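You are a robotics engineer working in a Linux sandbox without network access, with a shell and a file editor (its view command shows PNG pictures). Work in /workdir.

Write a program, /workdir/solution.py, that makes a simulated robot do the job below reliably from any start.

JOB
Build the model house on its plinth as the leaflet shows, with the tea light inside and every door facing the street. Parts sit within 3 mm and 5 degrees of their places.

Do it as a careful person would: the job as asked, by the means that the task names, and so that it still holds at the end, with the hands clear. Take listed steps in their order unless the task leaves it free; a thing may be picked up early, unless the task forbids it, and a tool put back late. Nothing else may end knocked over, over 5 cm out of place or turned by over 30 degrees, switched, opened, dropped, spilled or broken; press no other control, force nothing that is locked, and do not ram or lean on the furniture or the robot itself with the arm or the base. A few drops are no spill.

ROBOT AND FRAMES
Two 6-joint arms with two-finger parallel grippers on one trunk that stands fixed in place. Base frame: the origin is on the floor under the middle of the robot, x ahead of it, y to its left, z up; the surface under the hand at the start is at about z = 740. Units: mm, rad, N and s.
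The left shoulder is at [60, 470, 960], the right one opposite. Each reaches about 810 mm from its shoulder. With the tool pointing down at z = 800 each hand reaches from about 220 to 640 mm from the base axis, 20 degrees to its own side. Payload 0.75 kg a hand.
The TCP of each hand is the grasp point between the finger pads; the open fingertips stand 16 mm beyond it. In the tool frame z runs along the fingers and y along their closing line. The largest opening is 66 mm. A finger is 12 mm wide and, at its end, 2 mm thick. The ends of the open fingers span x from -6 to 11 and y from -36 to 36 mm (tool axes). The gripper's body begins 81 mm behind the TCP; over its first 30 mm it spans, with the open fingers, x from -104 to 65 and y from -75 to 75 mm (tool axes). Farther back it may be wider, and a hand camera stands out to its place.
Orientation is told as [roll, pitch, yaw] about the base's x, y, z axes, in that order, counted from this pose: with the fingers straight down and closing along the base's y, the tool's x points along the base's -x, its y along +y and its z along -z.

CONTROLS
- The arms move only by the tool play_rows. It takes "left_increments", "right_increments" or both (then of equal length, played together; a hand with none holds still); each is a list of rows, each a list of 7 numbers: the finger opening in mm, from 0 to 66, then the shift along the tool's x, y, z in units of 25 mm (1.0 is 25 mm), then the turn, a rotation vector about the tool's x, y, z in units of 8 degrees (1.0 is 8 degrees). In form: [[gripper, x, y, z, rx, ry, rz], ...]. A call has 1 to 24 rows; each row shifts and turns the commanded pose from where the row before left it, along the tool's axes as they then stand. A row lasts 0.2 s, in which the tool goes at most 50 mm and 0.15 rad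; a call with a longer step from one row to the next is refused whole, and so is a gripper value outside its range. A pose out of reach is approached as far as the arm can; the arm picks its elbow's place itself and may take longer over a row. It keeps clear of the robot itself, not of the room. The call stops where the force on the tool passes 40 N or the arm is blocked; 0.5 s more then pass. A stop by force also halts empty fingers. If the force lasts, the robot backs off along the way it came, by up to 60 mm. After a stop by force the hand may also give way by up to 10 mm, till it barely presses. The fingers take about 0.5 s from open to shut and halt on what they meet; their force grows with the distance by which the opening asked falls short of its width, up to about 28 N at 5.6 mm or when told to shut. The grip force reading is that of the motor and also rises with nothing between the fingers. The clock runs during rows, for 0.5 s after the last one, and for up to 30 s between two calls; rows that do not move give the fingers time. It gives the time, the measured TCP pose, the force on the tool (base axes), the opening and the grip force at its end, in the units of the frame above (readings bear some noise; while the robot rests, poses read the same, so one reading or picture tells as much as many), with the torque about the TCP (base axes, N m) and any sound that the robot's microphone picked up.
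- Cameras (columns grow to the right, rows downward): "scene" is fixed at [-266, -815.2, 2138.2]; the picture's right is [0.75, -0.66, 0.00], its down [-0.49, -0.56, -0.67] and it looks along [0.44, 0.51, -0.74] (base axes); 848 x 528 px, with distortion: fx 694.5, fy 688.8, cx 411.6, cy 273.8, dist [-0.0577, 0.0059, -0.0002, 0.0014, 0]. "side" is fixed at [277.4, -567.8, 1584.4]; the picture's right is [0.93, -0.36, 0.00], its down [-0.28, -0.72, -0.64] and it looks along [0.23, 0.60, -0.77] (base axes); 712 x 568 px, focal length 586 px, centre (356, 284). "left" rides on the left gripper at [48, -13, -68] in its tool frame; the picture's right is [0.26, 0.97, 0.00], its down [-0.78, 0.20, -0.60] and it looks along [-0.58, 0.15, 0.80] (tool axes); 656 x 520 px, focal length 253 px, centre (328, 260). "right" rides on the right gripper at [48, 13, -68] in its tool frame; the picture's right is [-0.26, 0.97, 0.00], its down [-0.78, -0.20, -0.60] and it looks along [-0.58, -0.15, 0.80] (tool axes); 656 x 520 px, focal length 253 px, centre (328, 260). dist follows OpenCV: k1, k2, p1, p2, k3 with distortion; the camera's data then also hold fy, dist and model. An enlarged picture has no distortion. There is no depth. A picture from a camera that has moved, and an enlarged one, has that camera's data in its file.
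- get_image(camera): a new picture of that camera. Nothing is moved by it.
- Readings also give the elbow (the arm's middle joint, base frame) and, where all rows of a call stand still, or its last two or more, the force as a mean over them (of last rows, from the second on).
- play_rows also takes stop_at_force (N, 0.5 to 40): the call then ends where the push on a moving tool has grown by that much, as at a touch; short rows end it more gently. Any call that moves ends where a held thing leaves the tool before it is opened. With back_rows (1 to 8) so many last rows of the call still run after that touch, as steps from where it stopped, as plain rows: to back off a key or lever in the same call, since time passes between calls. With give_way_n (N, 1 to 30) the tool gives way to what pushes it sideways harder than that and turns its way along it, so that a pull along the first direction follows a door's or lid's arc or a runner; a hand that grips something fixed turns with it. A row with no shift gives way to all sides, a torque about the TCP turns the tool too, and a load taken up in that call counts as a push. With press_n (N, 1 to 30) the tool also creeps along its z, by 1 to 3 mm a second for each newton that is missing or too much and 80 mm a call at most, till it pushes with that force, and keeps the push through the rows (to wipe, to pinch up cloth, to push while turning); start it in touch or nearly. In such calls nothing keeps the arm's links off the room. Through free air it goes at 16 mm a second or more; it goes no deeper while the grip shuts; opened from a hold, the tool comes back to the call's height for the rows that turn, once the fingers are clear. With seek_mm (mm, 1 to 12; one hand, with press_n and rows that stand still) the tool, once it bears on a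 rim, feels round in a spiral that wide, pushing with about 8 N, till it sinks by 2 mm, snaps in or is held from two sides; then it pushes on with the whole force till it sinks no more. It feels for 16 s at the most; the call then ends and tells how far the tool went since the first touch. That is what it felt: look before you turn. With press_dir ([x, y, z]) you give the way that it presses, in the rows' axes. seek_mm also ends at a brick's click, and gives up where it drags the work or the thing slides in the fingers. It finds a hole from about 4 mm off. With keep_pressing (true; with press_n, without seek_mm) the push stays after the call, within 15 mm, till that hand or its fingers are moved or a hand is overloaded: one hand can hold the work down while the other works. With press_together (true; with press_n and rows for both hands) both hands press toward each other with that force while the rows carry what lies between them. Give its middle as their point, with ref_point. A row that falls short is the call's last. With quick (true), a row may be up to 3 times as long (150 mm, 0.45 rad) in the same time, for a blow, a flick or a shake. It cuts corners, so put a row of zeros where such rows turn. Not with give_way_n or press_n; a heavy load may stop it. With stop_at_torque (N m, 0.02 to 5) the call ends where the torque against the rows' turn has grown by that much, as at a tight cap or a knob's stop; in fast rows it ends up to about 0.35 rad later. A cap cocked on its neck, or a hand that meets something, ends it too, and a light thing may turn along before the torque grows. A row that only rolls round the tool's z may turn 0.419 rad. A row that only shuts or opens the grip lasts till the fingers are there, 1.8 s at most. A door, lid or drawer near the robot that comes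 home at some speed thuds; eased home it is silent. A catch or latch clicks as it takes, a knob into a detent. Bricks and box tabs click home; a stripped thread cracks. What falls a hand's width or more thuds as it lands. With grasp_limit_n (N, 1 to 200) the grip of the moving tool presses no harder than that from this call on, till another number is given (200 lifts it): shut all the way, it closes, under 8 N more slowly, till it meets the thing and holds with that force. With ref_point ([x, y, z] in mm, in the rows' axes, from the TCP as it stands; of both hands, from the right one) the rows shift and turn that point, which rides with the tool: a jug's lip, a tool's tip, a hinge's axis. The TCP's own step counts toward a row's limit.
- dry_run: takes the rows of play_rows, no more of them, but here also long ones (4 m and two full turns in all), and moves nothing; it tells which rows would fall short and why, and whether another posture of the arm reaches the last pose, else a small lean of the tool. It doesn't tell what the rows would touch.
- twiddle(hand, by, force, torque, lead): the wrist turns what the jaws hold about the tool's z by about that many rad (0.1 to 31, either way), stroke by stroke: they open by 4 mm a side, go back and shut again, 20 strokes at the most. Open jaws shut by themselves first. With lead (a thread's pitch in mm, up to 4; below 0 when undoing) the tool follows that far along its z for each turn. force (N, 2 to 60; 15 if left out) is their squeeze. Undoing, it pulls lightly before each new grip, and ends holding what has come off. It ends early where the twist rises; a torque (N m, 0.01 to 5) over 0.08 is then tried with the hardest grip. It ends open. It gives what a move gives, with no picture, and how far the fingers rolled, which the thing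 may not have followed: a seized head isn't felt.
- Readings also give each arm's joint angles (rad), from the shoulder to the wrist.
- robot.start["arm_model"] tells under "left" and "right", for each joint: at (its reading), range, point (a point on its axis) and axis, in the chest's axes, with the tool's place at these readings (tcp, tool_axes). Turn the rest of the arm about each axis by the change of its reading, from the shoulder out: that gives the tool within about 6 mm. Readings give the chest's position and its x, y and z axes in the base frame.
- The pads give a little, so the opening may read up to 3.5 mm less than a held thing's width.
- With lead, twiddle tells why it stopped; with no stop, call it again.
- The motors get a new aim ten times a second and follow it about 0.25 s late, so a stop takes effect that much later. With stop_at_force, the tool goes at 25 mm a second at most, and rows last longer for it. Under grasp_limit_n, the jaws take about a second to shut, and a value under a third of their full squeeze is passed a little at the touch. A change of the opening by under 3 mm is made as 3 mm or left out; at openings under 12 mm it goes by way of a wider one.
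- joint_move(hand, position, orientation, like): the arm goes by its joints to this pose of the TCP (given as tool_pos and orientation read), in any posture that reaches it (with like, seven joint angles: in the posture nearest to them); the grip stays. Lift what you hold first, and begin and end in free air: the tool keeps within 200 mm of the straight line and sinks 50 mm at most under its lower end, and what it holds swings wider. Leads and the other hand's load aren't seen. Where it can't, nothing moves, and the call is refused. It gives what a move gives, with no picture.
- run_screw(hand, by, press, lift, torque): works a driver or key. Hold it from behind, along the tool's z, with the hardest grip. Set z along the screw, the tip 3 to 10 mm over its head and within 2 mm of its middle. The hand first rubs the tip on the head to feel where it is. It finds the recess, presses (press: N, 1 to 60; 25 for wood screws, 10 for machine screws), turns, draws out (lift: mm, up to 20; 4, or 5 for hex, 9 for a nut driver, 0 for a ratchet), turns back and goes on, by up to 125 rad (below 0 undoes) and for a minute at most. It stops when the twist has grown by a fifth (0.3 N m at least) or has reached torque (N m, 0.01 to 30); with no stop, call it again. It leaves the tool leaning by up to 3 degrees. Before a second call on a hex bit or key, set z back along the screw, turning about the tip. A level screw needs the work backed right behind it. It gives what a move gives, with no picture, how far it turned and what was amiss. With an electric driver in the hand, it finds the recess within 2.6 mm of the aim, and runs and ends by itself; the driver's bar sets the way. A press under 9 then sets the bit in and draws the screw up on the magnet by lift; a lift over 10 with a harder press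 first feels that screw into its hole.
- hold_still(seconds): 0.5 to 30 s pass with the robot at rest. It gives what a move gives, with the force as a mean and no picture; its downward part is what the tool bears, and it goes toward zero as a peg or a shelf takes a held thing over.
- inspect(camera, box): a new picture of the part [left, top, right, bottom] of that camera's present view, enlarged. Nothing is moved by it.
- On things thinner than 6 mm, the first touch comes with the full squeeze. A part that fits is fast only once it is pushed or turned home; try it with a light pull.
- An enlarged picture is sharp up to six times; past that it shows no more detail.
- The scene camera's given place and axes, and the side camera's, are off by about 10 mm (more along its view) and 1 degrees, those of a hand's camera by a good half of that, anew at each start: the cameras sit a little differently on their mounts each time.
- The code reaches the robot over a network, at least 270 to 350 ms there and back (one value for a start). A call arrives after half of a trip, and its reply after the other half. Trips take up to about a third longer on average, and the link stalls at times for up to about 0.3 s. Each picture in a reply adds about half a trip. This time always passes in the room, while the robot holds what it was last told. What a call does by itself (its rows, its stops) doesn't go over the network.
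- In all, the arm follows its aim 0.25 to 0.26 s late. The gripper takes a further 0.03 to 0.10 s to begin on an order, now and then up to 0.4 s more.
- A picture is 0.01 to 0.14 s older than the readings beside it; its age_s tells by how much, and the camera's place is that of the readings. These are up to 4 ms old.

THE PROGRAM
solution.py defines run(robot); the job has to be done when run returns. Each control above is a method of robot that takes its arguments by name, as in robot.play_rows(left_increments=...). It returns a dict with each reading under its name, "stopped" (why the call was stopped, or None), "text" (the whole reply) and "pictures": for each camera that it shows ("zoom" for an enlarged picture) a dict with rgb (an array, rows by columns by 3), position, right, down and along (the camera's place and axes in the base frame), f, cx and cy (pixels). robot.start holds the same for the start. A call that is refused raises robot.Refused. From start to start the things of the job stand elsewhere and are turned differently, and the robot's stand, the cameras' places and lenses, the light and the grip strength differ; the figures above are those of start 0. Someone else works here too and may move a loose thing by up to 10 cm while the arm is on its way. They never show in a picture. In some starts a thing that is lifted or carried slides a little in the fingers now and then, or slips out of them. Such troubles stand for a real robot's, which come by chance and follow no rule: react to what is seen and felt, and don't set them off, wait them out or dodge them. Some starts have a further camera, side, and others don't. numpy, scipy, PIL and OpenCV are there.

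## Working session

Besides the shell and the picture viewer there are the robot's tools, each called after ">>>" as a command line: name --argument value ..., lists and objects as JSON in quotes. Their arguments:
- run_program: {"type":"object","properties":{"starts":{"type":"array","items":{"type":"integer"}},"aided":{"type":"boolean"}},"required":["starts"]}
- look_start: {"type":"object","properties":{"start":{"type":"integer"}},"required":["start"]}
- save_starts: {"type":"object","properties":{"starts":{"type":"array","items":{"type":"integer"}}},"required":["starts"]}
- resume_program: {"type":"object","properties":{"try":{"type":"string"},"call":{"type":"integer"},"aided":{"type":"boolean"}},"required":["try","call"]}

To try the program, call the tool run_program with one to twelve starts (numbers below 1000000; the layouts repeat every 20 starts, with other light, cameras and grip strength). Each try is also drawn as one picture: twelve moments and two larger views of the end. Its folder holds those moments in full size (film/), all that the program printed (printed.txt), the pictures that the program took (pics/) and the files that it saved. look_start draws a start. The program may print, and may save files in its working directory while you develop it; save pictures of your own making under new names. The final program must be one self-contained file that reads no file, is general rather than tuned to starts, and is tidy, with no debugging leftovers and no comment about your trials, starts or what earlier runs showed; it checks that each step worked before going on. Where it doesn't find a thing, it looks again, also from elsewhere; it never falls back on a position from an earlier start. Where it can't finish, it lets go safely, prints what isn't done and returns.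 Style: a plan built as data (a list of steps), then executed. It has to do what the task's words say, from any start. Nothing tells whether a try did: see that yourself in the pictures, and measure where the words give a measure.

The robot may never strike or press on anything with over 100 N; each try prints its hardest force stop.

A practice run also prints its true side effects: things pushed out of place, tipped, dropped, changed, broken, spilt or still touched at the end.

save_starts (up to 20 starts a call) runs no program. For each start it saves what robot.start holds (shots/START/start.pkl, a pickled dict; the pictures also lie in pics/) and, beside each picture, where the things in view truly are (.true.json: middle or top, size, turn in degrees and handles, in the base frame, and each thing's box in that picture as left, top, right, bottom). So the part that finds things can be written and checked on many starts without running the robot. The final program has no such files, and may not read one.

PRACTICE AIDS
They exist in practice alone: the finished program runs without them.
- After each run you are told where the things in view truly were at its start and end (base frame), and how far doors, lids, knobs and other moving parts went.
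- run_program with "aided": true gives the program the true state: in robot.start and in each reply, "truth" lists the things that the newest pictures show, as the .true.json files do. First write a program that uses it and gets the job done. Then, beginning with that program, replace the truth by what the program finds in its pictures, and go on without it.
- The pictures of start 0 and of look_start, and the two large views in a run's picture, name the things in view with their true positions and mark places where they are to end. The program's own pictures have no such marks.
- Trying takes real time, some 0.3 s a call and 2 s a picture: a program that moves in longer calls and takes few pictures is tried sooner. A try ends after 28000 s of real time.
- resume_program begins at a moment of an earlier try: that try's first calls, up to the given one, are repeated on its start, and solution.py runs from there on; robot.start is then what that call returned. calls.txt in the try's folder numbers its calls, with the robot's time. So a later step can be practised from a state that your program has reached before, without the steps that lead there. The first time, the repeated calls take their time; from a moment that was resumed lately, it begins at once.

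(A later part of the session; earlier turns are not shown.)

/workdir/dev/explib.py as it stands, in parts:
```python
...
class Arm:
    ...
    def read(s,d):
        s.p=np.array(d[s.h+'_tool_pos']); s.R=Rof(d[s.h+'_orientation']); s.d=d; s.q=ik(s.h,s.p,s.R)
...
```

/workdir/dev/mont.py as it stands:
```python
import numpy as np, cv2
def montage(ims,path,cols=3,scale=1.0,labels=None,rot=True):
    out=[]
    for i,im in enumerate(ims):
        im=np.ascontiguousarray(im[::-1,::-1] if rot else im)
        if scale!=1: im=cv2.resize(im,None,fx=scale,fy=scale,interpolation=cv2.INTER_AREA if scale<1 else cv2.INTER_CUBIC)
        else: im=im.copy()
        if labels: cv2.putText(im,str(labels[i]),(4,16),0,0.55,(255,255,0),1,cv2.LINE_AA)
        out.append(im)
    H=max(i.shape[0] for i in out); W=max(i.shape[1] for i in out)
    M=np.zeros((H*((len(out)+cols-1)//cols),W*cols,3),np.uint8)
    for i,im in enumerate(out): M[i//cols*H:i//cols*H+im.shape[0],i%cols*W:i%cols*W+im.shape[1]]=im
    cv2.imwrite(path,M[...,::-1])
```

View /workdir/pics/m4.png

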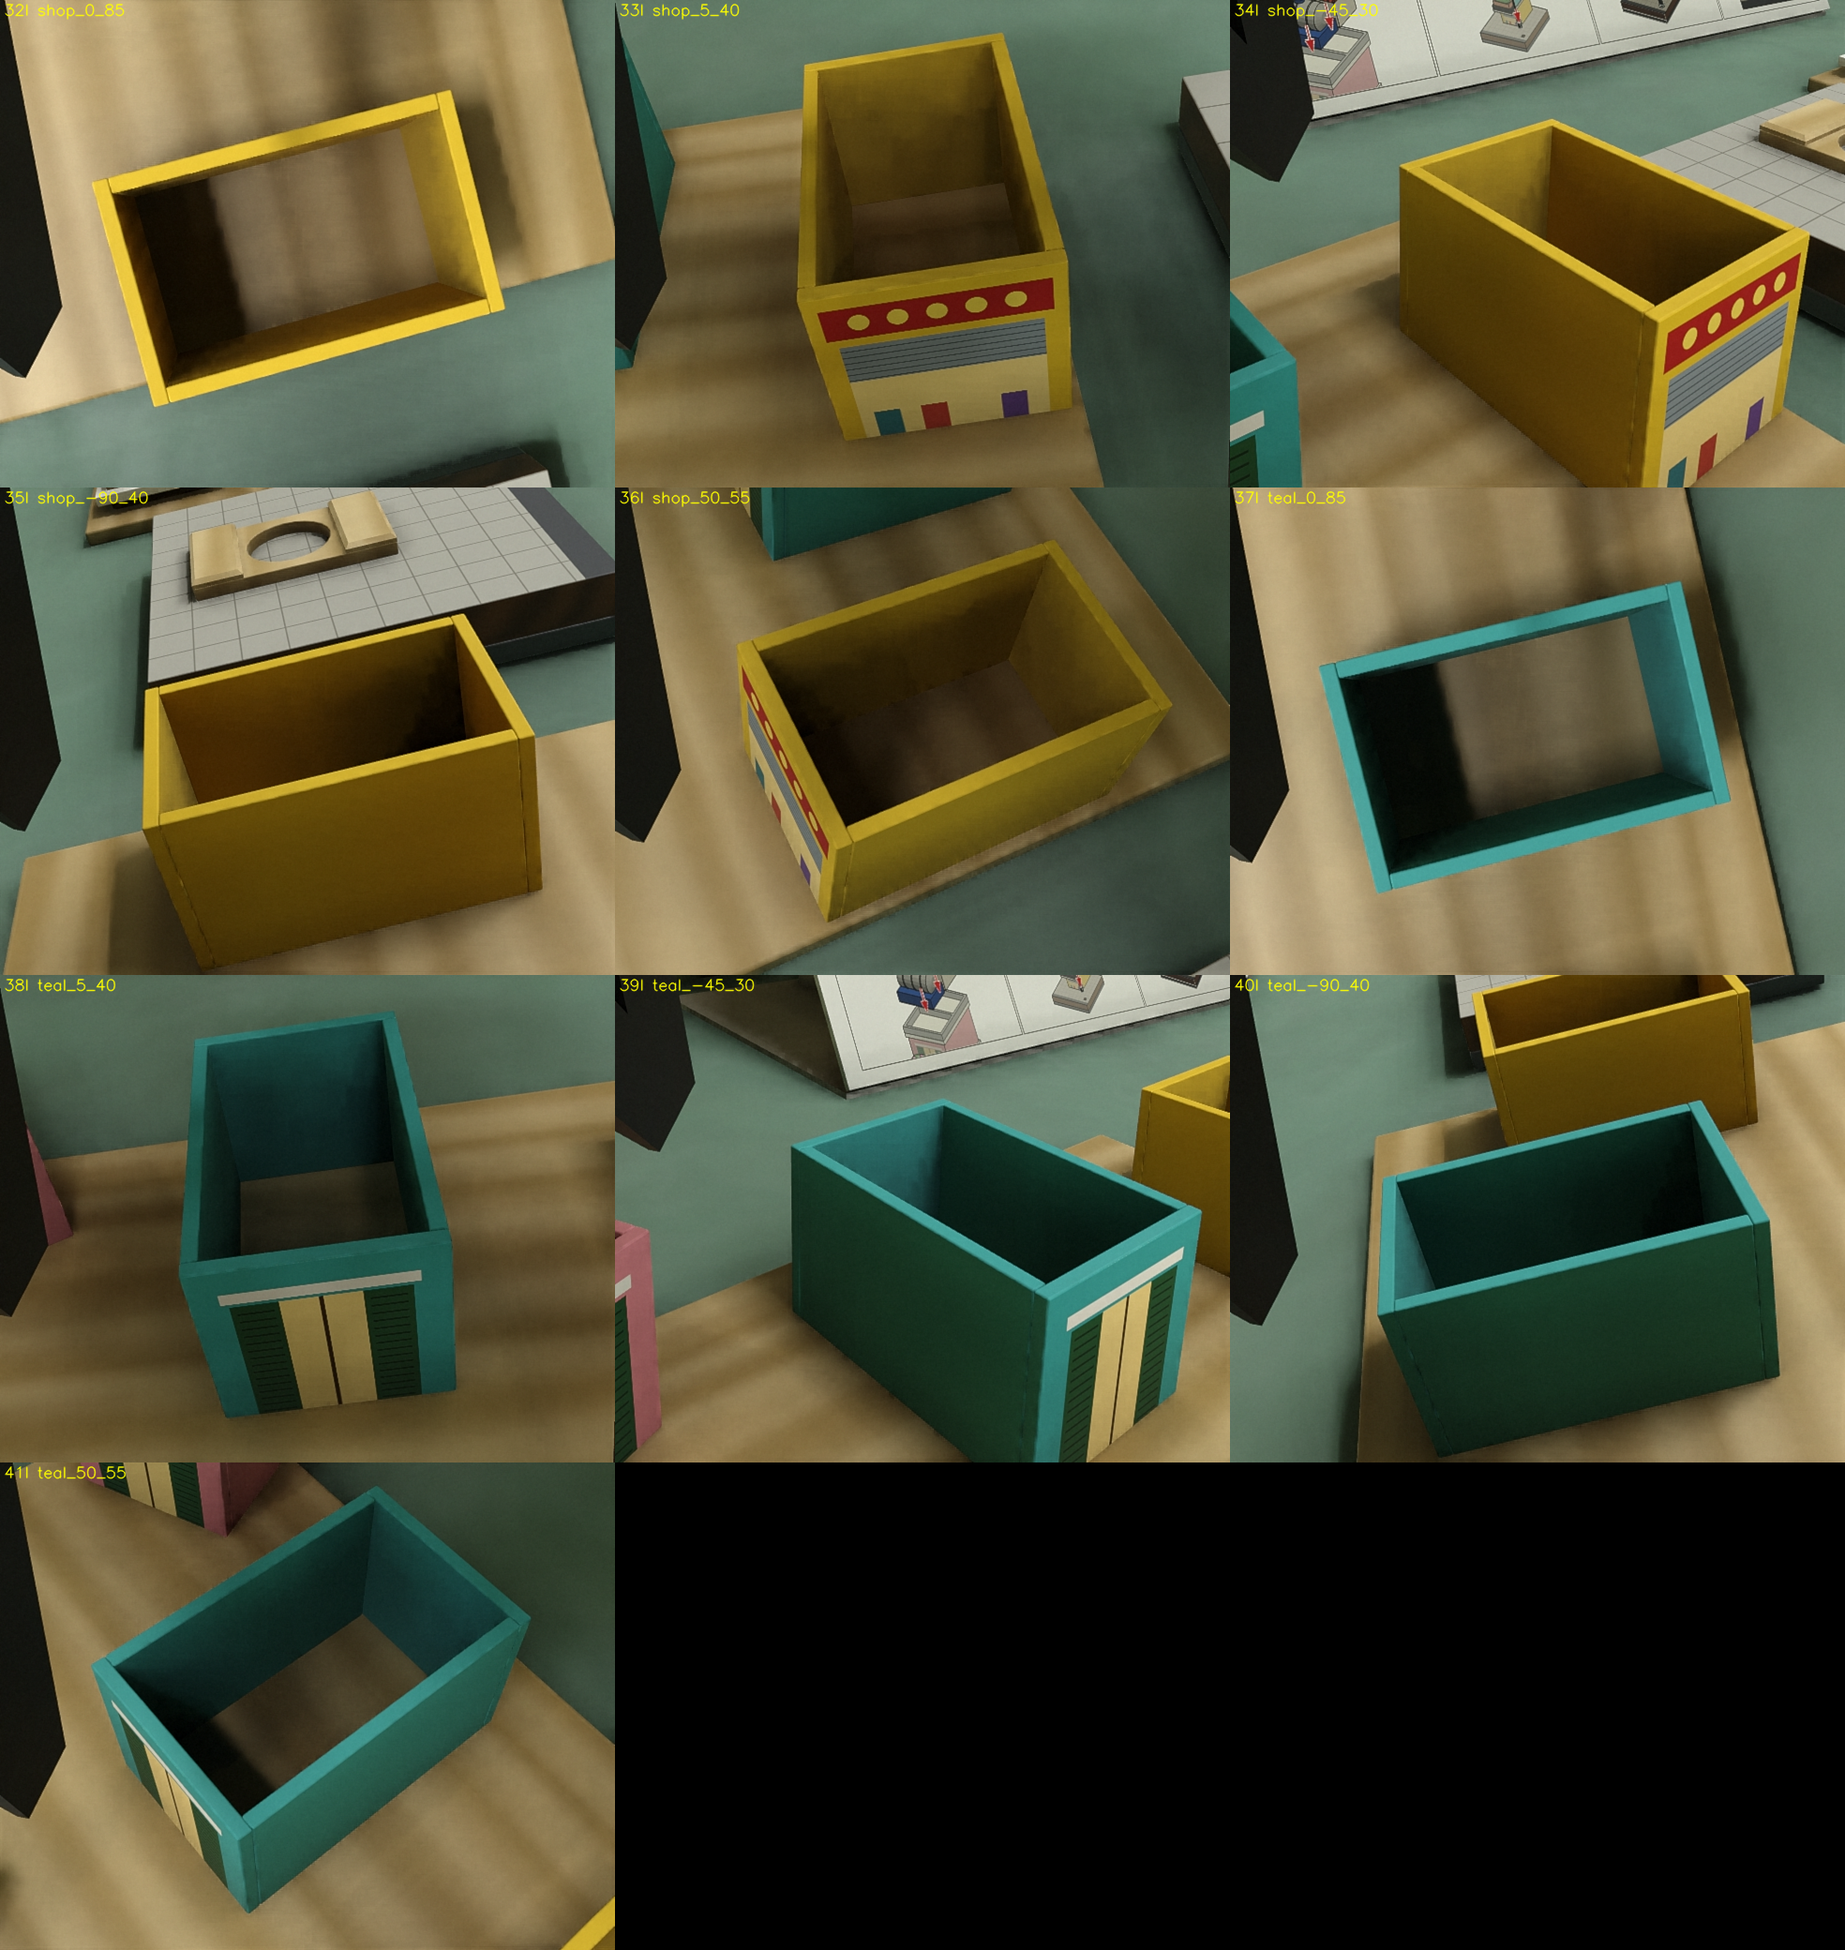

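View /workdir/pics/m5.png

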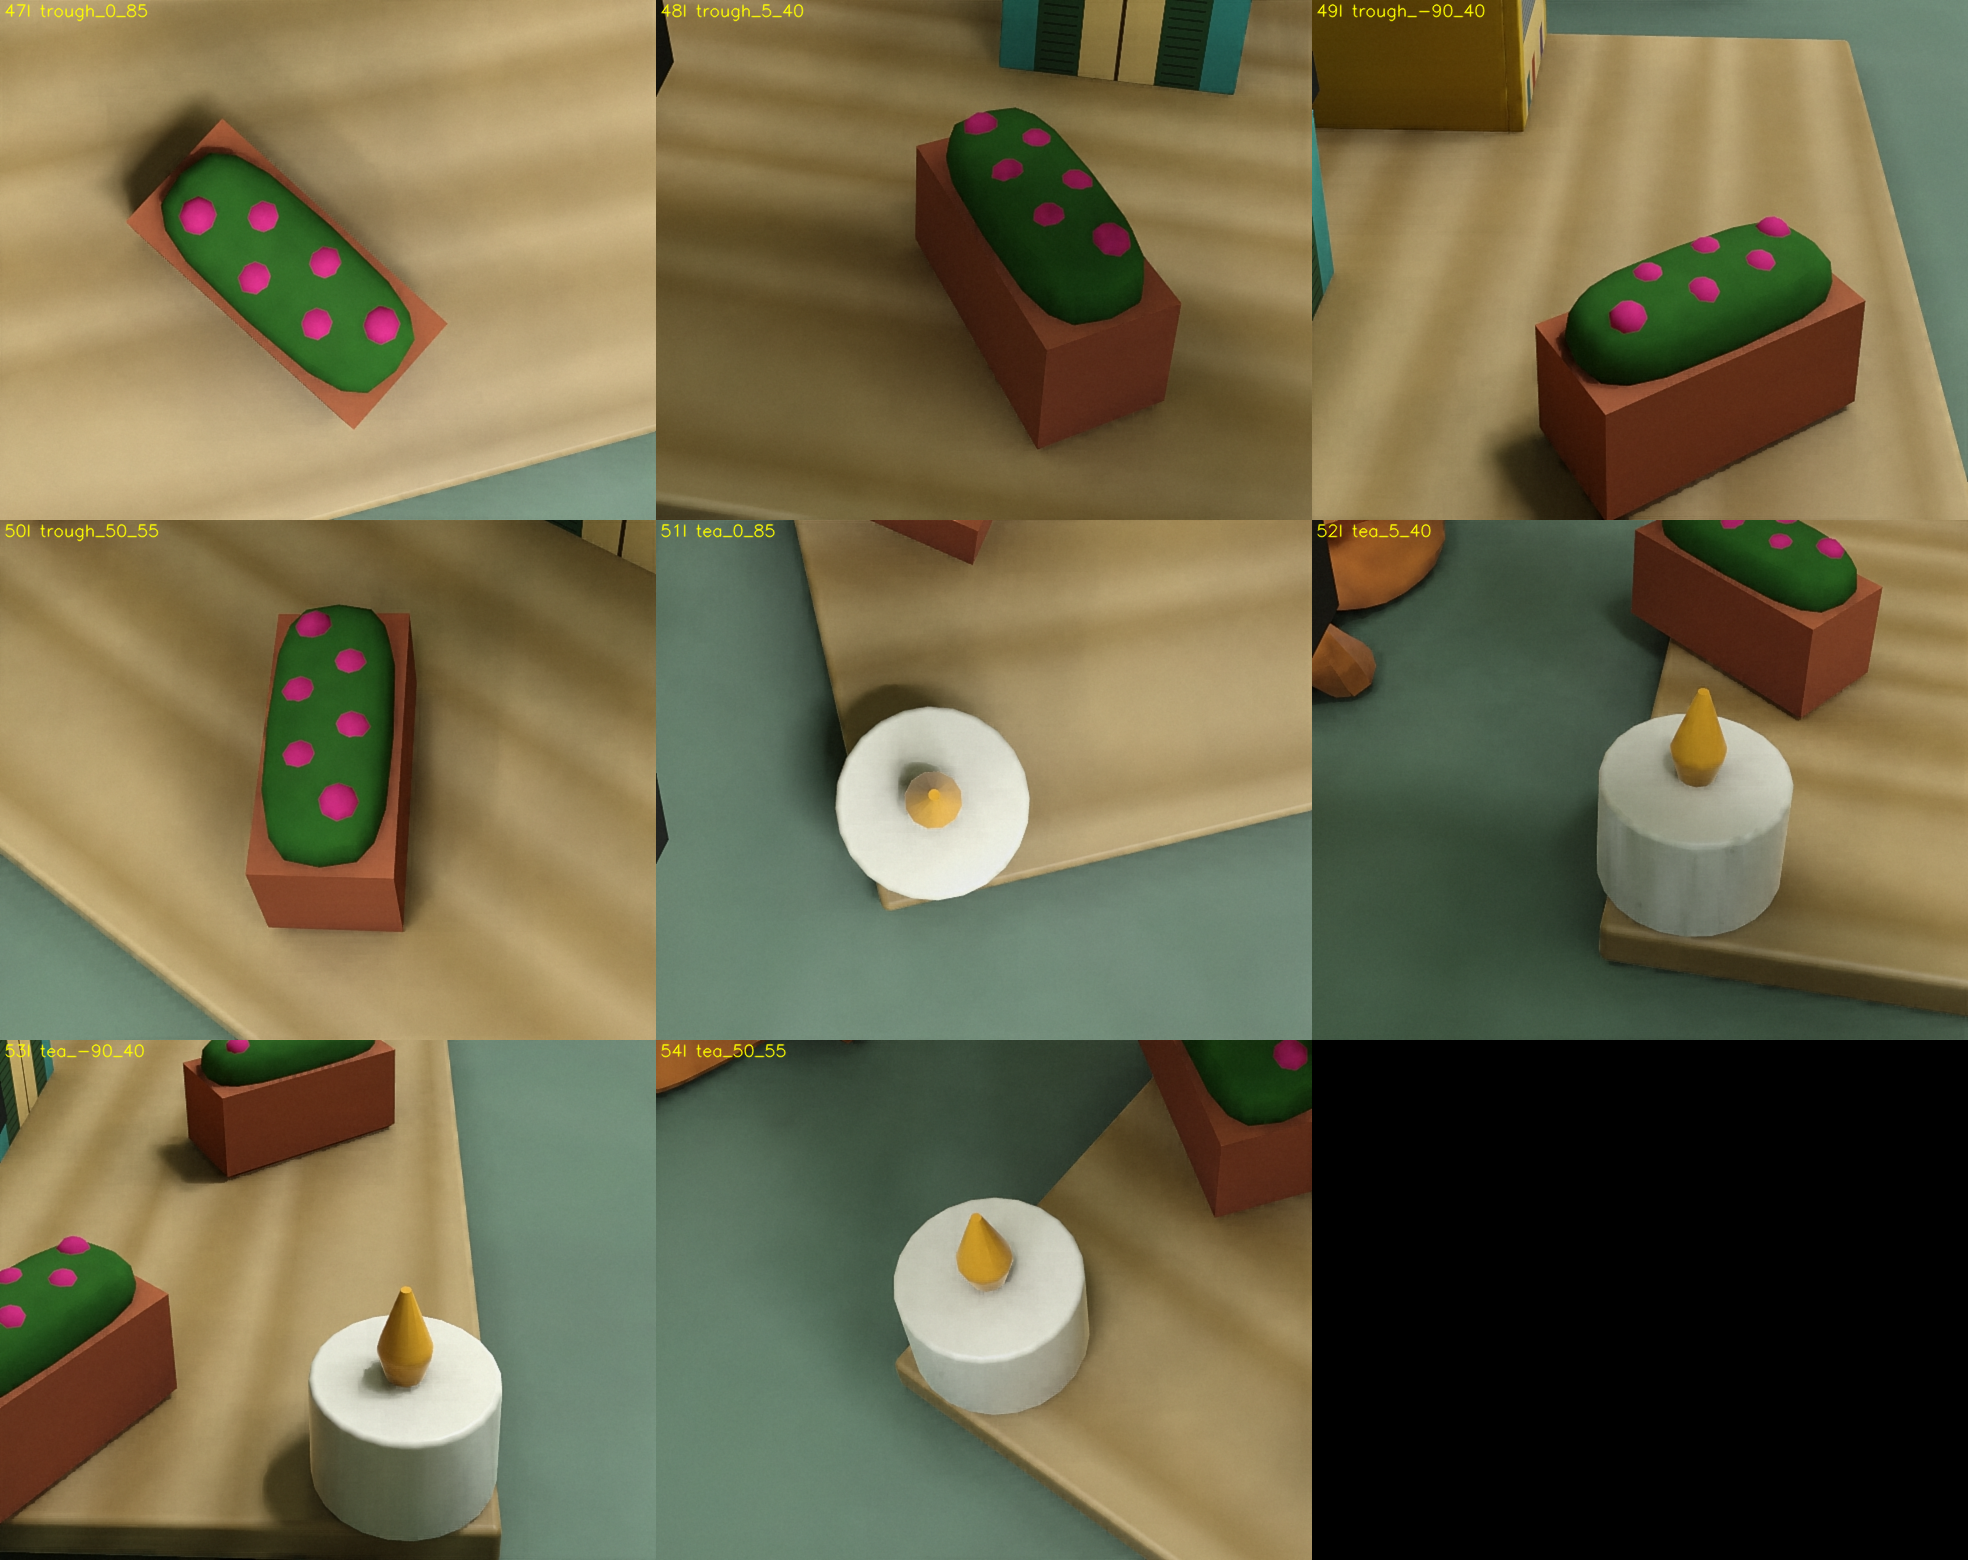

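View /workdir/pics/m6.png

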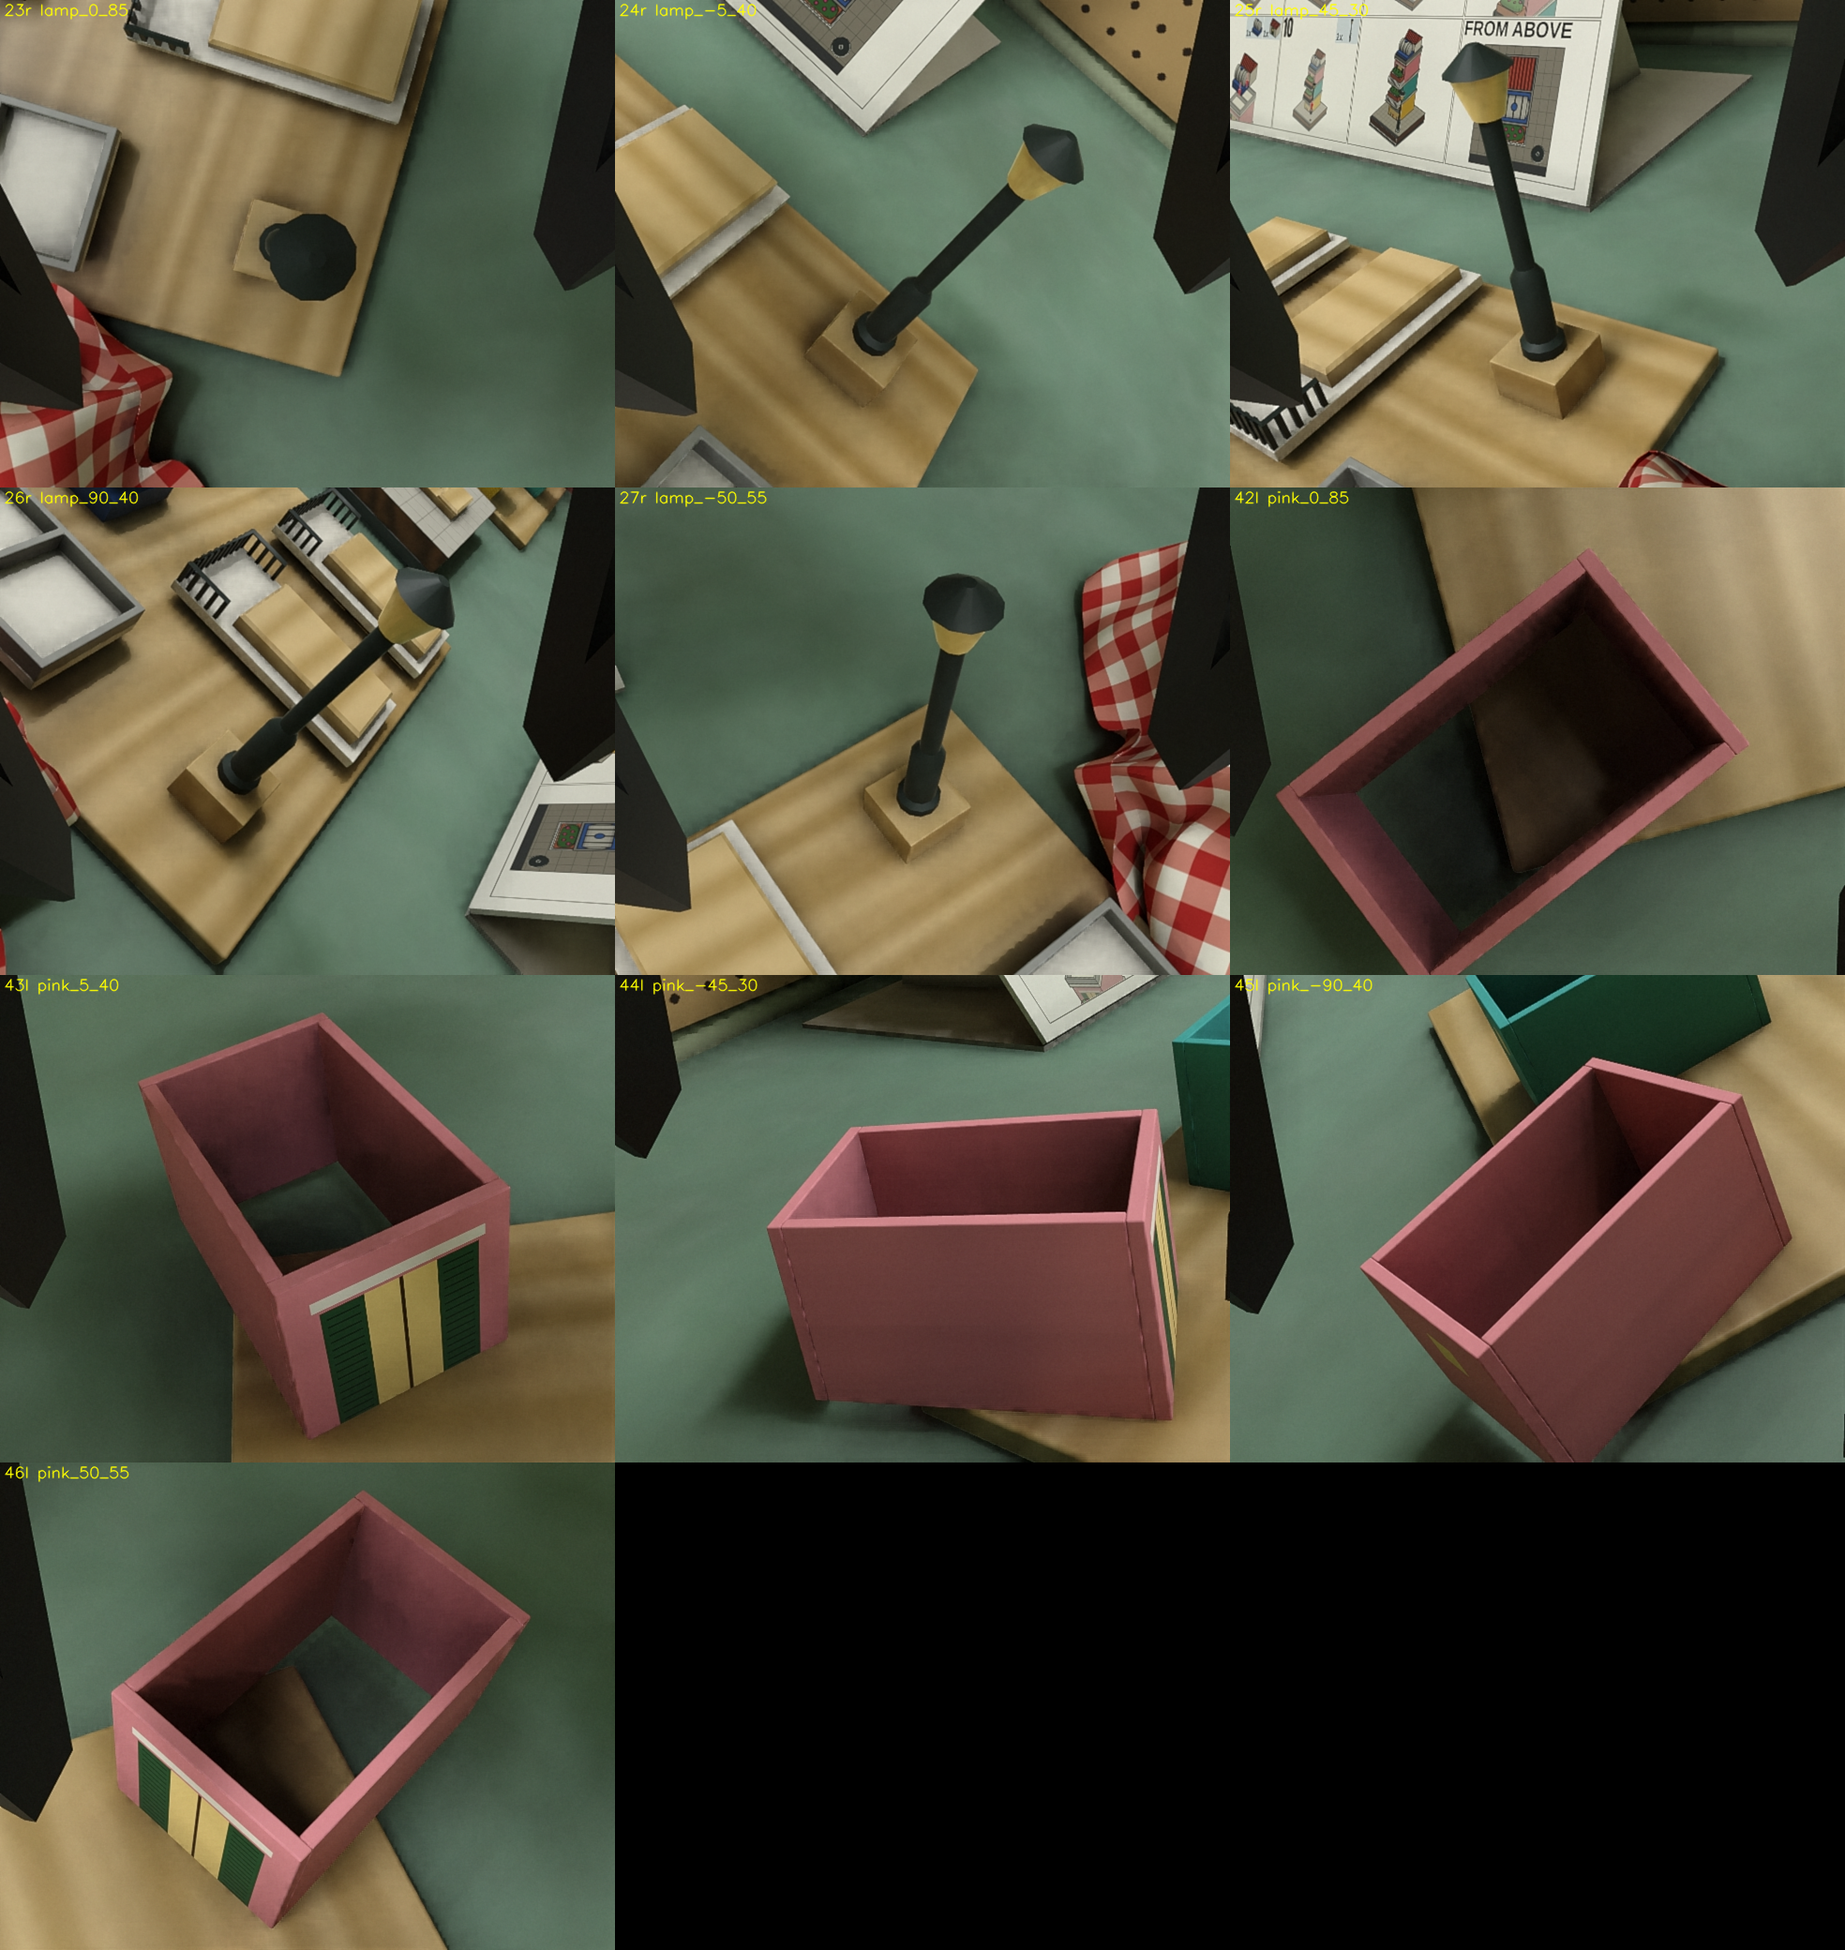

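```bash
mkdir -p /workdir/src; cd /workdir
cat > src/a_base.py <<'E'
"""Builds the model house on its plinth, guided by the two hand cameras."""

import itertools
from collections import namedtuple

import cv2
import numpy as np
from scipy.spatial.transform import Rotation

# ----------------------------------------------------------------------------------------------
# Rigid motions, as 4 x 4 matrices. Lengths are in mm.
# ----------------------------------------------------------------------------------------------

DEG = np.pi / 180
UP = np.array([0.0, 0.0, 1.0])


def shift(x=0.0, y=0.0, z=0.0):
    pose = np.eye(4)
    pose[:3, 3] = x, y, z
    return pose


def turn(axis, angle):
    """The turn about axis 0, 1 or 2."""
    i, j = (axis + 1) % 3, (axis + 2) % 3
    pose = np.eye(4)
    pose[i, i] = pose[j, j] = np.cos(angle)
    pose[j, i] = np.sin(angle)
    pose[i, j] = -pose[j, i]
    return pose


def frame(position, axes):
    pose = shift(*position)
    pose[:3, :3] = axes
    return pose


def inv(pose):
    return frame(-pose[:3, :3].T @ pose[:3, 3], pose[:3, :3].T)


def apply(pose, points):
    return np.asarray(points, float) @ pose[:3, :3].T + pose[:3, 3]


def nudged(pose, step):
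    """The pose shifted by step[:3] and turned about its own origin by step[3:], in base axes."""
    turned = cv2.Rodrigues(np.array(step[3:], float))[0] @ pose[:3, :3]
    return frame(pose[:3, 3] + step[:3], turned)


def gap(pose, other):
    """The step that nudges the other pose onto this one."""
    spin = Rotation.from_matrix(pose[:3, :3] @ other[:3, :3].T).as_rotvec()
    return np.concatenate([pose[:3, 3] - other[:3, 3], spin])


def apart(pose, other):
    """Distance and angle between two poses."""
    step = gap(pose, other)
    return np.linalg.norm(step[:3]), np.linalg.norm(step[3:])


def heading(pose):
    return np.arctan2(pose[1, 0] - pose[0, 1], pose[0, 0] + pose[1, 1])


def unit(vectors):
    return vectors / np.maximum(np.linalg.norm(vectors, axis=-1, keepdims=True), 1e-9)


def spread(mm, degrees):
    """Standard deviations of a pose; each argument is one number or three."""
    return np.concatenate([np.broadcast_to(mm, 3), np.broadcast_to(degrees, 3) * DEG])
E
cat > src/b_mesh.py <<'E'
# ----------------------------------------------------------------------------------------------
# Shapes: coloured faces, with sample points on their edges and on the faces themselves
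# ----------------------------------------------------------------------------------------------

MATERIALS = ("table", "wood", "white", "paving", "grey", "dark", "brown", "steel", "yellow", "teal",
             "pink", "cream", "green", "leaf", "clay", "red", "blue", "flame", "other")
ANY = MATERIALS.index("other")
CREASE, ROUND, LINE = range(3)


def oblong(x0, x1, y0, y1, z):
    return np.array([[x0, y0, z], [x1, y0, z], [x1, y1, z], [x0, y1, z]], float)


def centred(depth, width, z):
    return oblong(-depth / 2, depth / 2, -width / 2, width / 2, z)


def circle(radius, z, corners=20):
    angles = np.arange(corners) * 2 * np.pi / corners
    return np.column_stack([radius * np.cos(angles), radius * np.sin(angles), np.full(corners, z)])


class Shape:
    def __init__(self, spacing=2.5):
        self.spacing = spacing
        self.polygons, self.strokes = [], []

    def face(self, corners, material, outlined=True):
        """A convex polygon, anticlockwise as seen from outside."""
        self.polygons.append((np.array(corners, float), MATERIALS.index(material), outlined))
        return self

    def loft(self, rings, materials, top=None, bottom=None, outlined=True):
        """The skin over a row of rings, with one material for each band or for all."""
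        if isinstance(materials, str):
            materials = [materials] * len(rings)
        for low, high, material in zip(rings, rings[1:], materials):
            for i in range(len(low)):
                self.face([low[i - 1], low[i], high[i], high[i - 1]], material, outlined)
        if top:
            self.face(rings[-1], top, outlined)
        if bottom:
            self.face(rings[0][::-1], bottom, outlined)
        return self

    def print_on_end(self, x, y0, y1, z0, z1, material):
        """A printed patch on the end wall at x."""
        corners = np.array([[x, y0, z0], [x, y1, z0], [x, y1, z1], [x, y0, z1]])
        return self.face(corners[::-1] if x < 0 else corners, material)

    def stroke(self, start, end, material):
        """A thin dark line on a level face."""
        self.strokes.append((np.array(start, float), np.array(end, float), MATERIALS.index(material)))

    def finish(self):
        normals = [unit(np.cross(p, np.roll(p, -1, 0)).sum(0)) for p, _, _ in self.polygons]
        quads = [(p[[0, i, i + 1, min(i + 2, len(p) - 1)]], normal, material)
                 for (p, material, _), normal in zip(self.polygons, normals)
                 for i in range(1, len(p) - 1, 2)]
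        self.quads, self.normals, self.materials = (np.array(column) for column in zip(*quads))
        corners = self.quads.reshape(-1, 3)
        self.low, self.high = corners.min(0), corners.max(0)
        self.middle = (self.low + self.high) / 2
        self.radius = np.linalg.norm(corners - self.middle, axis=1).max()
        self.sample_edges(normals)
        self.sample_faces()
        return self

    def sample_edges(self, normals):
        owners = {}
        for (corners, material, outlined), normal in zip(self.polygons, normals):
            for a, b in zip(corners, np.roll(corners, -1, 0)) if outlined else ():
                owners[tuple(a.round(2)), tuple(b.round(2))] = a, b, normal, material
        edges = [(a, b, UP, UP, material, material, LINE) for a, b, material in self.strokes]
        done = set()
        for (key_a, key_b), (a, b, normal, material) in owners.items():
            if (key_b, key_a) in done:
                continue
            done.add((key_a, key_b))
            other_normal, other = owners.get((key_b, key_a), (a, b, normal, ANY))[2:]
            smooth = other == material and normal @ other_normal > 0.78
            if not smooth or normal @ other_normal < 0.9999:
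                edges.append((a, b, normal, other_normal, material, other, ROUND if smooth else CREASE))
        samples = []
        for a, b, *rest in edges:
            count = int(np.linalg.norm(b - a) / self.spacing + 0.637)
            samples += [(a + (b - a) * (i + 0.5) / count, unit(b - a), *rest) for i in range(count)]
        (self.points, self.tangents, self.left_normals, self.right_normals,
         self.left, self.right, self.kinds) = (np.array(column) for column in zip(*samples))

    def sample_faces(self):
        """Spots spread evenly over the faces."""
        triangles = np.concatenate([self.quads[:, :3], self.quads[:, [0, 2, 3]]])
        sides = triangles[:, 1:] - triangles[:, :1]
        areas = np.linalg.norm(np.cross(sides[:, 0], sides[:, 1]), axis=1) / 2
        count = int(np.clip(areas.sum() / 12, 300, 1500))
        chosen = np.searchsorted(np.cumsum(areas), (np.arange(count) + 0.5) / count * areas.sum())
        weights = np.arange(count)[:, None] * [0.7548777, 0.5698403] % 1
        weights = np.where(weights.sum(1, keepdims=True) > 1, 1 - weights, weights)
        self.spots = triangles[chosen, 0] + np.einsum("nk,nkd->nd", weights, sides[chosen])
        self.spot_normals = self.normals[chosen % len(self.quads)]
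        self.spot_materials = self.materials[chosen % len(self.quads)]

    def hides(self, eye, points, slack=0.05):
        """Which of the points the shape hides from the eye; all in the shape's own frame."""
        rays = points - eye
        reach = np.linalg.norm(rays, axis=1)
        along = np.clip(rays @ (self.middle - eye) / reach ** 2, 0, 1)
        near = np.linalg.norm(eye + rays * along[:, None] - self.middle, axis=1) < self.radius
        hidden = np.zeros(len(points), bool)
        heights = np.einsum("fd,fd->f", eye - self.quads[:, 0], self.normals)
        facing = heights > 0
        if near.any() and facing.any():
            quads = self.quads[facing] - eye
            walls = unit(np.cross(quads, np.roll(quads, -1, 1)))
            rays = rays[near]
            behind = rays @ self.normals[facing].T + heights[facing] < -slack
            for k in range(4):
                behind &= rays @ walls[:, k].T < 1e-6
            hidden[near] = behind.any(1)
        return hidden
E
cat > dev/shapes0.py <<'E'
def plinth_shape(P):
    s=Shape(4.0)
    h=P['h']; r=P['road']
    s.loft([centred(150,130,-h),centred(150,130,0)],'brown')
    s.face(oblong(-75,-75+r,-65,65,0),'grey').face(oblong(-75+r,75,-65,65,0),'paving')
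    for i in range(9):
        s.stroke([-75+r,P['gy0']+i*P['gy'],0],[75,P['gy0']+i*P['gy'],0],'paving')
        s.stroke([P['gx0']+i*P['gx'],-65,0],[P['gx0']+i*P['gx'],65,0],'paving')
    s.face(centred(P['hole'],P['hole'],0.06)+[P['hx'],P['hy'],0],'dark')
    c=np.array([P['sx'],0,0])
    s.loft([centred(P['sl'],P['sw'],0)+c,centred(P['sl'],P['sw'],P['sh'])+c],'wood',top='wood')
    s.face(circle(P['sr'],P['sh']+0.06,24)+c,'paving')
    for k in(-1,1):
        o=c+[k*(P['sl']-P['pl'])/2,0,0]
        s.loft([centred(P['pl'],P['sw'],P['sh'])+o,centred(P['pl']-2*P['ch'],P['sw']-2*P['ch'],P['ph'])+o],'wood',top='wood')
    return s.finish()
PL=dict(h=28,road=12,gy0=-52,gy=13,gx0=-60,gx=15,hole=9,hx=-48,hy=-47,sx=25,sl=73,sw=43,sh=4.5,sr=15.7,pl=19,ch=1.5,ph=6)
E
cat > src/c_fit.py <<'E'
# ----------------------------------------------------------------------------------------------
# Fitting shapes to pictures
# ----------------------------------------------------------------------------------------------

class Body:
    """Something with a pose, and with a belief about that pose (None: it is taken as known)."""

    def __init__(self, shape, pose, doubt=None):
        self.shape, self.pose = shape, pose
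        self.believe(doubt)

    def believe(self, doubt):
        self.expected, self.doubt = self.pose, doubt
        return self


class View(Body):
    """A picture; its pose is the camera's."""

    def __init__(self, picture, pose, doubt=None, screens=(), balance=1.0):
        super().__init__(None, pose, doubt)
        self.rgb, self.f = picture["rgb"], picture["f"]
        self.centre = np.array([picture["cx"], picture["cy"]]) - 0.5
        self.size = np.array(self.rgb.shape[1::-1])
        self.screens, self.balance = screens, balance
        self.layers = {}

    def project(self, points):
        local = (points - self.pose[:3, 3]) @ self.pose[:3, :3]
        depth = np.maximum(local[..., 2], 1e-3)
        return local[..., :2] * (self.f / depth)[..., None] + self.centre, depth

    def contains(self, pixels, border=2):
        return ((pixels > border) & (pixels < self.size - 1 - border)).all(-1)

    def tones(self, blur):
        """The picture on a scale that gives shaded edges their due."""
        if blur not in self.layers:
            tones = np.log(self.rgb.astype(np.float32) + 25)
            self.layers[blur] = cv2.GaussianBlur(tones, (0, 0), blur)
        return self.layers[blur]

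    def sees(self, points, bodies):
        """Which points are in the picture, and behind neither a body nor the hand's own fingers."""
        seen = self.contains(self.project(points)[0])
        blockers = [(body.shape, body.pose) for body in bodies]
        for shape, pose in blockers + [(shape, self.pose @ pose) for shape, pose in self.screens]:
            local = inv(pose)
            seen[seen] = ~shape.hides(apply(local, self.pose[:3, 3]), apply(local, points[seen]))
        return seen


def lookup(image, pixels):
    pixels = pixels.astype(np.float32)
    return cv2.remap(image, pixels[..., 0], pixels[..., 1], cv2.INTER_LINEAR, borderMode=cv2.BORDER_REPLICATE)


class Outline:
    """The edge samples of one body that one view shows, and the image edges near them."""

    def __init__(self, view, body, bodies):
        self.view, self.body = view, body
        shape = body.shape
        to_eye = unit(apply(inv(body.pose), view.pose[:3, 3]) - shape.points)
        left = np.einsum("nd,nd->n", to_eye, shape.left_normals)
        right = np.einsum("nd,nd->n", to_eye, shape.right_normals)
        shown = np.where(shape.kinds == ROUND, left * right < 0, np.maximum(left, right) > 0.1)
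        shown &= np.abs(np.einsum("nd,nd->n", to_eye, shape.tangents)) < 0.96
        shown[shown] = view.sees(apply(body.pose, shape.points[shown]), bodies)
        self.index = np.flatnonzero(shown)
        self.left = np.where(left > 0, shape.left, ANY)[shown]
        self.right = np.where(right > 0, shape.right, ANY)[shown]
        self.outer = (left * right < 0)[shown]

    def place(self):
        self.points = apply(self.body.pose, self.body.shape.points[self.index])
        pixels, self.depth = self.view.project(self.points)
        return pixels

    def search(self, reach):
        """Rates every place within reach (mm) across each edge sample as an image edge."""
        view, shape = self.view, self.body.shape
        self.anchors = self.place()
        ahead = self.points + 0.1 * shape.tangents[self.index] @ self.body.pose[:3, :3].T
        along = unit(view.project(ahead)[0] - self.anchors)
        self.across = np.column_stack([-along[:, 1], along[:, 0]])
        self.scale = view.f / self.depth
        span = max(reach * np.median(self.scale), 3.0)
        stride = 1 if span < 24 else 2 if span < 60 else 3
        steps = np.arange(-int(span / stride) - 3, int(span / stride) + 4) * stride
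        line = self.anchors[:, None] + steps[:, None] * self.across[:, None]
        tones = view.tones(0.6 * stride)
        profile = sum(lookup(tones, line + k * stride * along[:, None]) for k in (-2, -1, 0, 1, 2)) / 5
        step = np.linalg.norm(profile[:, 3:-1] - profile[:, 1:-3], axis=2)
        ridge = (profile[:, 4:] + profile[:, :-4] - 2 * profile[:, 2:-2]).mean(2) * 1.5
        strength = np.where((shape.kinds[self.index] == LINE)[:, None], np.maximum(ridge, 0), step)
        before, peak, after = strength[:, :-2], strength[:, 1:-1], strength[:, 2:]
        bend = np.maximum(2 * peak - before - after, 1e-6)
        self.offsets = steps[3:-3] + stride * np.clip(0.5 * (after - before) / bend, -0.5, 0.5)
        self.merits = np.where((peak >= before) & (peak > after), peak ** 2 / (peak ** 2 + 0.08 ** 2), 0)
        self.merits *= view.contains(line[:, 3:-3], 1)
        self.merits *= self.colour_merit(line)

    def colour_merit(self, line):
        return 1.0

    def pull(self, width):
        """For each sample, the likely offset (px) of its image edge, and how sure the match is."""
        moved = np.einsum("nd,nd->n", self.place() - self.anchors, self.across)
        offsets = self.offsets - moved[:, None]
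        self.widths = np.hypot(width * self.scale, 0.5)
        weights = self.merits * np.exp(-0.5 * (offsets / self.widths[:, None]) ** 2)
        total = weights.sum(1)
        return (weights * offsets).sum(1) / (total + 1e-9), total / (total + 0.15)

    def slopes(self):
        """How far (px) each sample moves across its edge for a shift of it in the base frame."""
        view = self.view
        slant = (view.project(self.points)[0] - view.centre) / view.f
        local = np.column_stack([self.across, -np.einsum("nd,nd->n", self.across, slant)])
        return local * (view.f / self.depth)[:, None] @ view.pose[:3, :3].T


def fit(views, bodies, others=(), reach=3.0, finest=0.15):
    """Moves the doubtful bodies and views till the bodies' edges lie on image edges.

    The others only hide things. Gives the outlines, and leaves an error estimate on what moved.
    """
    free = [item for item in (*views, *bodies) if item.doubt is not None]
    slots = {id(item): slice(6 * i, 6 * i + 6) for i, item in enumerate(free)}
    widths = np.geomspace(reach, finest, max(2, int(np.log(reach / finest) / 0.45) + 2))
    outlines = []
    for level, width in enumerate(widths):
        if level % 2 == 0:
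            outlines = [Outline(view, body, (*bodies, *others)) for view in views for body in bodies]
            outlines = [outline for outline in outlines if len(outline.index) > 3]
            for outline in outlines:
                outline.search(2.5 * width + 0.5)
        for _ in range(4):
            hessian, gradient = np.zeros((6 * len(free),) * 2), np.zeros(6 * len(free))
            for item in free:
                slot = slots[id(item)]
                hessian[slot, slot] += np.diag(item.doubt ** -2.0)
                gradient[slot] += gap(item.expected, item.pose) / item.doubt ** 2
            for outline in outlines:
                offsets, sureness = outline.pull(width)
                slopes = outline.slopes()
                jacobian = np.zeros((len(offsets), len(gradient)))
                for item, sign in (outline.body, 1), (outline.view, -1):
                    if item.doubt is not None:
                        levers = np.cross(outline.points - item.pose[:3, 3], slopes)
                        jacobian[:, slots[id(item)]] = sign * np.hstack([slopes, levers])
                weighted = jacobian.T * (0.25 * sureness / outline.widths ** 2)
                hessian += weighted @ jacobian
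                gradient += weighted @ offsets
            covariance = np.linalg.inv(hessian)
            step = covariance @ gradient
            for item in free:
                item.pose = nudged(item.pose, 1.3 * step[slots[id(item)]])
    for item in free:
        item.covariance = covariance[slots[id(item)], slots[id(item)]]
    for outline in outlines:
        outline.misses, outline.support = outline.pull(finest)
    return outlines
E
cat > dev/common.py <<'E'
import sys,glob,pickle,json,time
sys.path.insert(0,'/workdir/dev')
def load(*names,g=None):
    for n in names:
        for f in sorted(glob.glob(f'/workdir/src/{n}*.py')): exec(compile(open(f).read(),f,'exec'),g)
from mont import montage
import numpy as np, cv2
np.set_printoptions(precision=2,suppress=True,linewidth=200)
def campose(pic):
    U,_,V=np.linalg.svd(np.column_stack([pic['right'],pic['down'],pic['along']])); T=np.eye(4); T[:3,:3]=U@V; T[:3,3]=pic['position']; return T
def draw(view,outs,k=1):
    im=cv2.resize(view.rgb,None,fx=k,fy=k,interpolation=cv2.INTER_CUBIC) if k!=1 else view.rgb.copy()
    for o in outs:
        if o.view is not view: continue
        sup=getattr(o,'support',np.ones(len(o.index)))
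        for u,s in zip(o.place(),sup):
            u=(u+0.5)*k-0.5
            cv2.circle(im,(int(round(u[0]*16)),int(round(u[1]*16))),18,(0,255,0) if s>0.5 else (255,0,255),-1,cv2.LINE_AA,4)
    return im
E
cat > dev/fitdims.py <<'E'
from common import *
load('a_','b_','c_',g=globals())
def fitdims(build,P,views,poses,fixed=(),iters=4,reach0=8,show=None,prior=1.0,finest=0.15):
    """poses: per view body pose (initial)"""
    P=dict(P); keys=[k for k in P if k not in fixed]
    bodies=[Body(None,p) for p in poses]
    for it in range(iters):
        sh=build(P); outs=[]
        for v,b in zip(views,bodies):
            b.shape=sh; b.believe(spread(20,10)); outs+=fit([v],[b],reach=reach0 if it==0 else 0.8,finest=max(finest,[0.6,0.4,0.25,0.15][min(it,3)]))
        D=[]
        for k in keys:
            s2=build({**P,k:P[k]+1e-5})
            D.append((s2.points-sh.points)/1e-5 if s2.points.shape==sh.points.shape else 0*sh.points)
        D=np.array(D); n=len(keys); H=np.eye(n+6*len(outs))*1e-6; H[:n,:n]+=np.eye(n)/prior**2; g=np.zeros(len(H))
        for i,o in enumerate(outs):
            S=o.slopes(); J=np.zeros((len(S),len(H)))
            J[:,:n]=np.einsum('knd,nd->nk',D[:,o.index],S@o.body.pose[:3,:3])
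            J[:,n+6*i:n+6*i+6]=np.hstack([S,np.cross(o.points-o.body.pose[:3,3],S)])
            W=J.T*(o.support/o.widths**2); H+=W@J; g+=W@o.misses
        C=np.linalg.inv(H); st=C@g
        if it<iters-1:
            for k,d in zip(keys,st): P[k]+=d*1.2
    print(' '.join(f'{k}={P[k]:.2f}({np.sqrt(C[i,i]):.2f})' for i,k in enumerate(keys)))
    print('support',np.array([o.support.mean() for o in outs]),'rms px',np.array([np.sqrt(np.average(o.misses**2,weights=o.support)) for o in outs]))
    if show: montage([draw(v,outs) for v in views],show[0],3,show[1])
    return P,bodies,outs
def coarse(view,body,rng=25,rot=(0,),others=()):
    """exhaustive image shift search, for offline initialisation"""
    t=view.tones(2.0); gx=cv2.Sobel(t,cv2.CV_32F,1,0); gy=cv2.Sobel(t,cv2.CV_32F,0,1)
    best=(-1,None); p0=body.pose
    maps=[]
    for a in np.arange(8)*np.pi/8:
        m=np.linalg.norm(gx*np.cos(a)+gy*np.sin(a),axis=2); maps.append(m/(m+0.25))
    maps=np.array(maps); maps-=maps.mean(0)*0.8
    c=apply(p0,body.shape.middle); ray=unit(c-view.pose[:3,3]); dist=np.linalg.norm(c-view.pose[:3,3])
    for r in rot:
      for dz in (-9,-6,-3,0,3,6,9):
        A=shift(*(c+ray*dz))@nudged(np.eye(4),np.r_[0,0,0,ray*r*DEG])@shift(*-c)
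        body.pose=A@p0; o=Outline(view,body,[body]); o.search(0.5)
        k=np.round(np.arctan2(o.across[:,1],o.across[:,0])/np.pi*8).astype(int)%8
        R=int(rng*view.f/dist); d=np.arange(-R,R+1,2); u=o.anchors.round().astype(int)
        pm=np.pad(maps,((0,0),(R,R),(R,R))); S=sum(pm[kk,y:y+2*R+1:2,x:x+2*R+1:2] for kk,(x,y) in zip(k,u))/len(k)
        j,i=np.unravel_index(S.argmax(),S.shape)
        if S.max()>best[0]:
            r2=unit(view.pose[:3,:3]@np.r_[(view.project(c)[0]+[d[i],d[j]]-view.centre)/view.f,1]); e=view.pose[:3,3]
            best=(S.max(),shift(*e)@nudged(np.eye(4),np.r_[0,0,0,np.cross(ray,r2)])@shift(*-e)@body.pose)
    body.pose=best[1]; return body.pose
LOG,PICS=pickle.load(open('/workdir/runs/004_start0/log.pkl','rb'))
def getviews(name): return [View(p['pic'],campose(p['pic'])) for p in PICS if p['tag'].split('_')[0]==name]
E
cat > dev/f1.py <<'E'
from fitdims import *
exec(open('dev/shapes0.py').read())
V=getviews('plinth'); sh=plinth_shape(PL); T=shift(548,-22,768)
t=time.time()
poses=[coarse(v,Body(sh,T),rot=(-4,-2,0,2,4)) for v in V]; print(time.time()-t)
P,B,O=fitdims(plinth_shape,PL,V,poses,reach0=2,iters=6,show=('pics/o.png',0.6))
for v,b in zip(V,B):
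    true=T@inv(b.pose)@v.pose; g=gap(true,v.pose); print(g[:3],g[3:]/DEG, (g[3:]@v.pose[:3,:3])/DEG)
E
PYTHONPATH=dev python3 dev/f1.py
```

```text
Traceback (most recent call last):
  File "/workdir/dev/f1.py", line 1, in <module>
    from fitdims import *
  File "/workdir/dev/fitdims.py", line 1, in <module>
    from common import *
  File "/workdir/dev/common.py", line 6, in <module>
    from mont import montage
  File "/workdir/dev/mont.py", line 1, in <module>
    import numpy as np, cv2
ModuleNotFoundError: No module named 'cv2'
```

View /workdir/pics/o.png

```text
The path /workdir/pics/o.png does not exist. Please provide a valid path.
```

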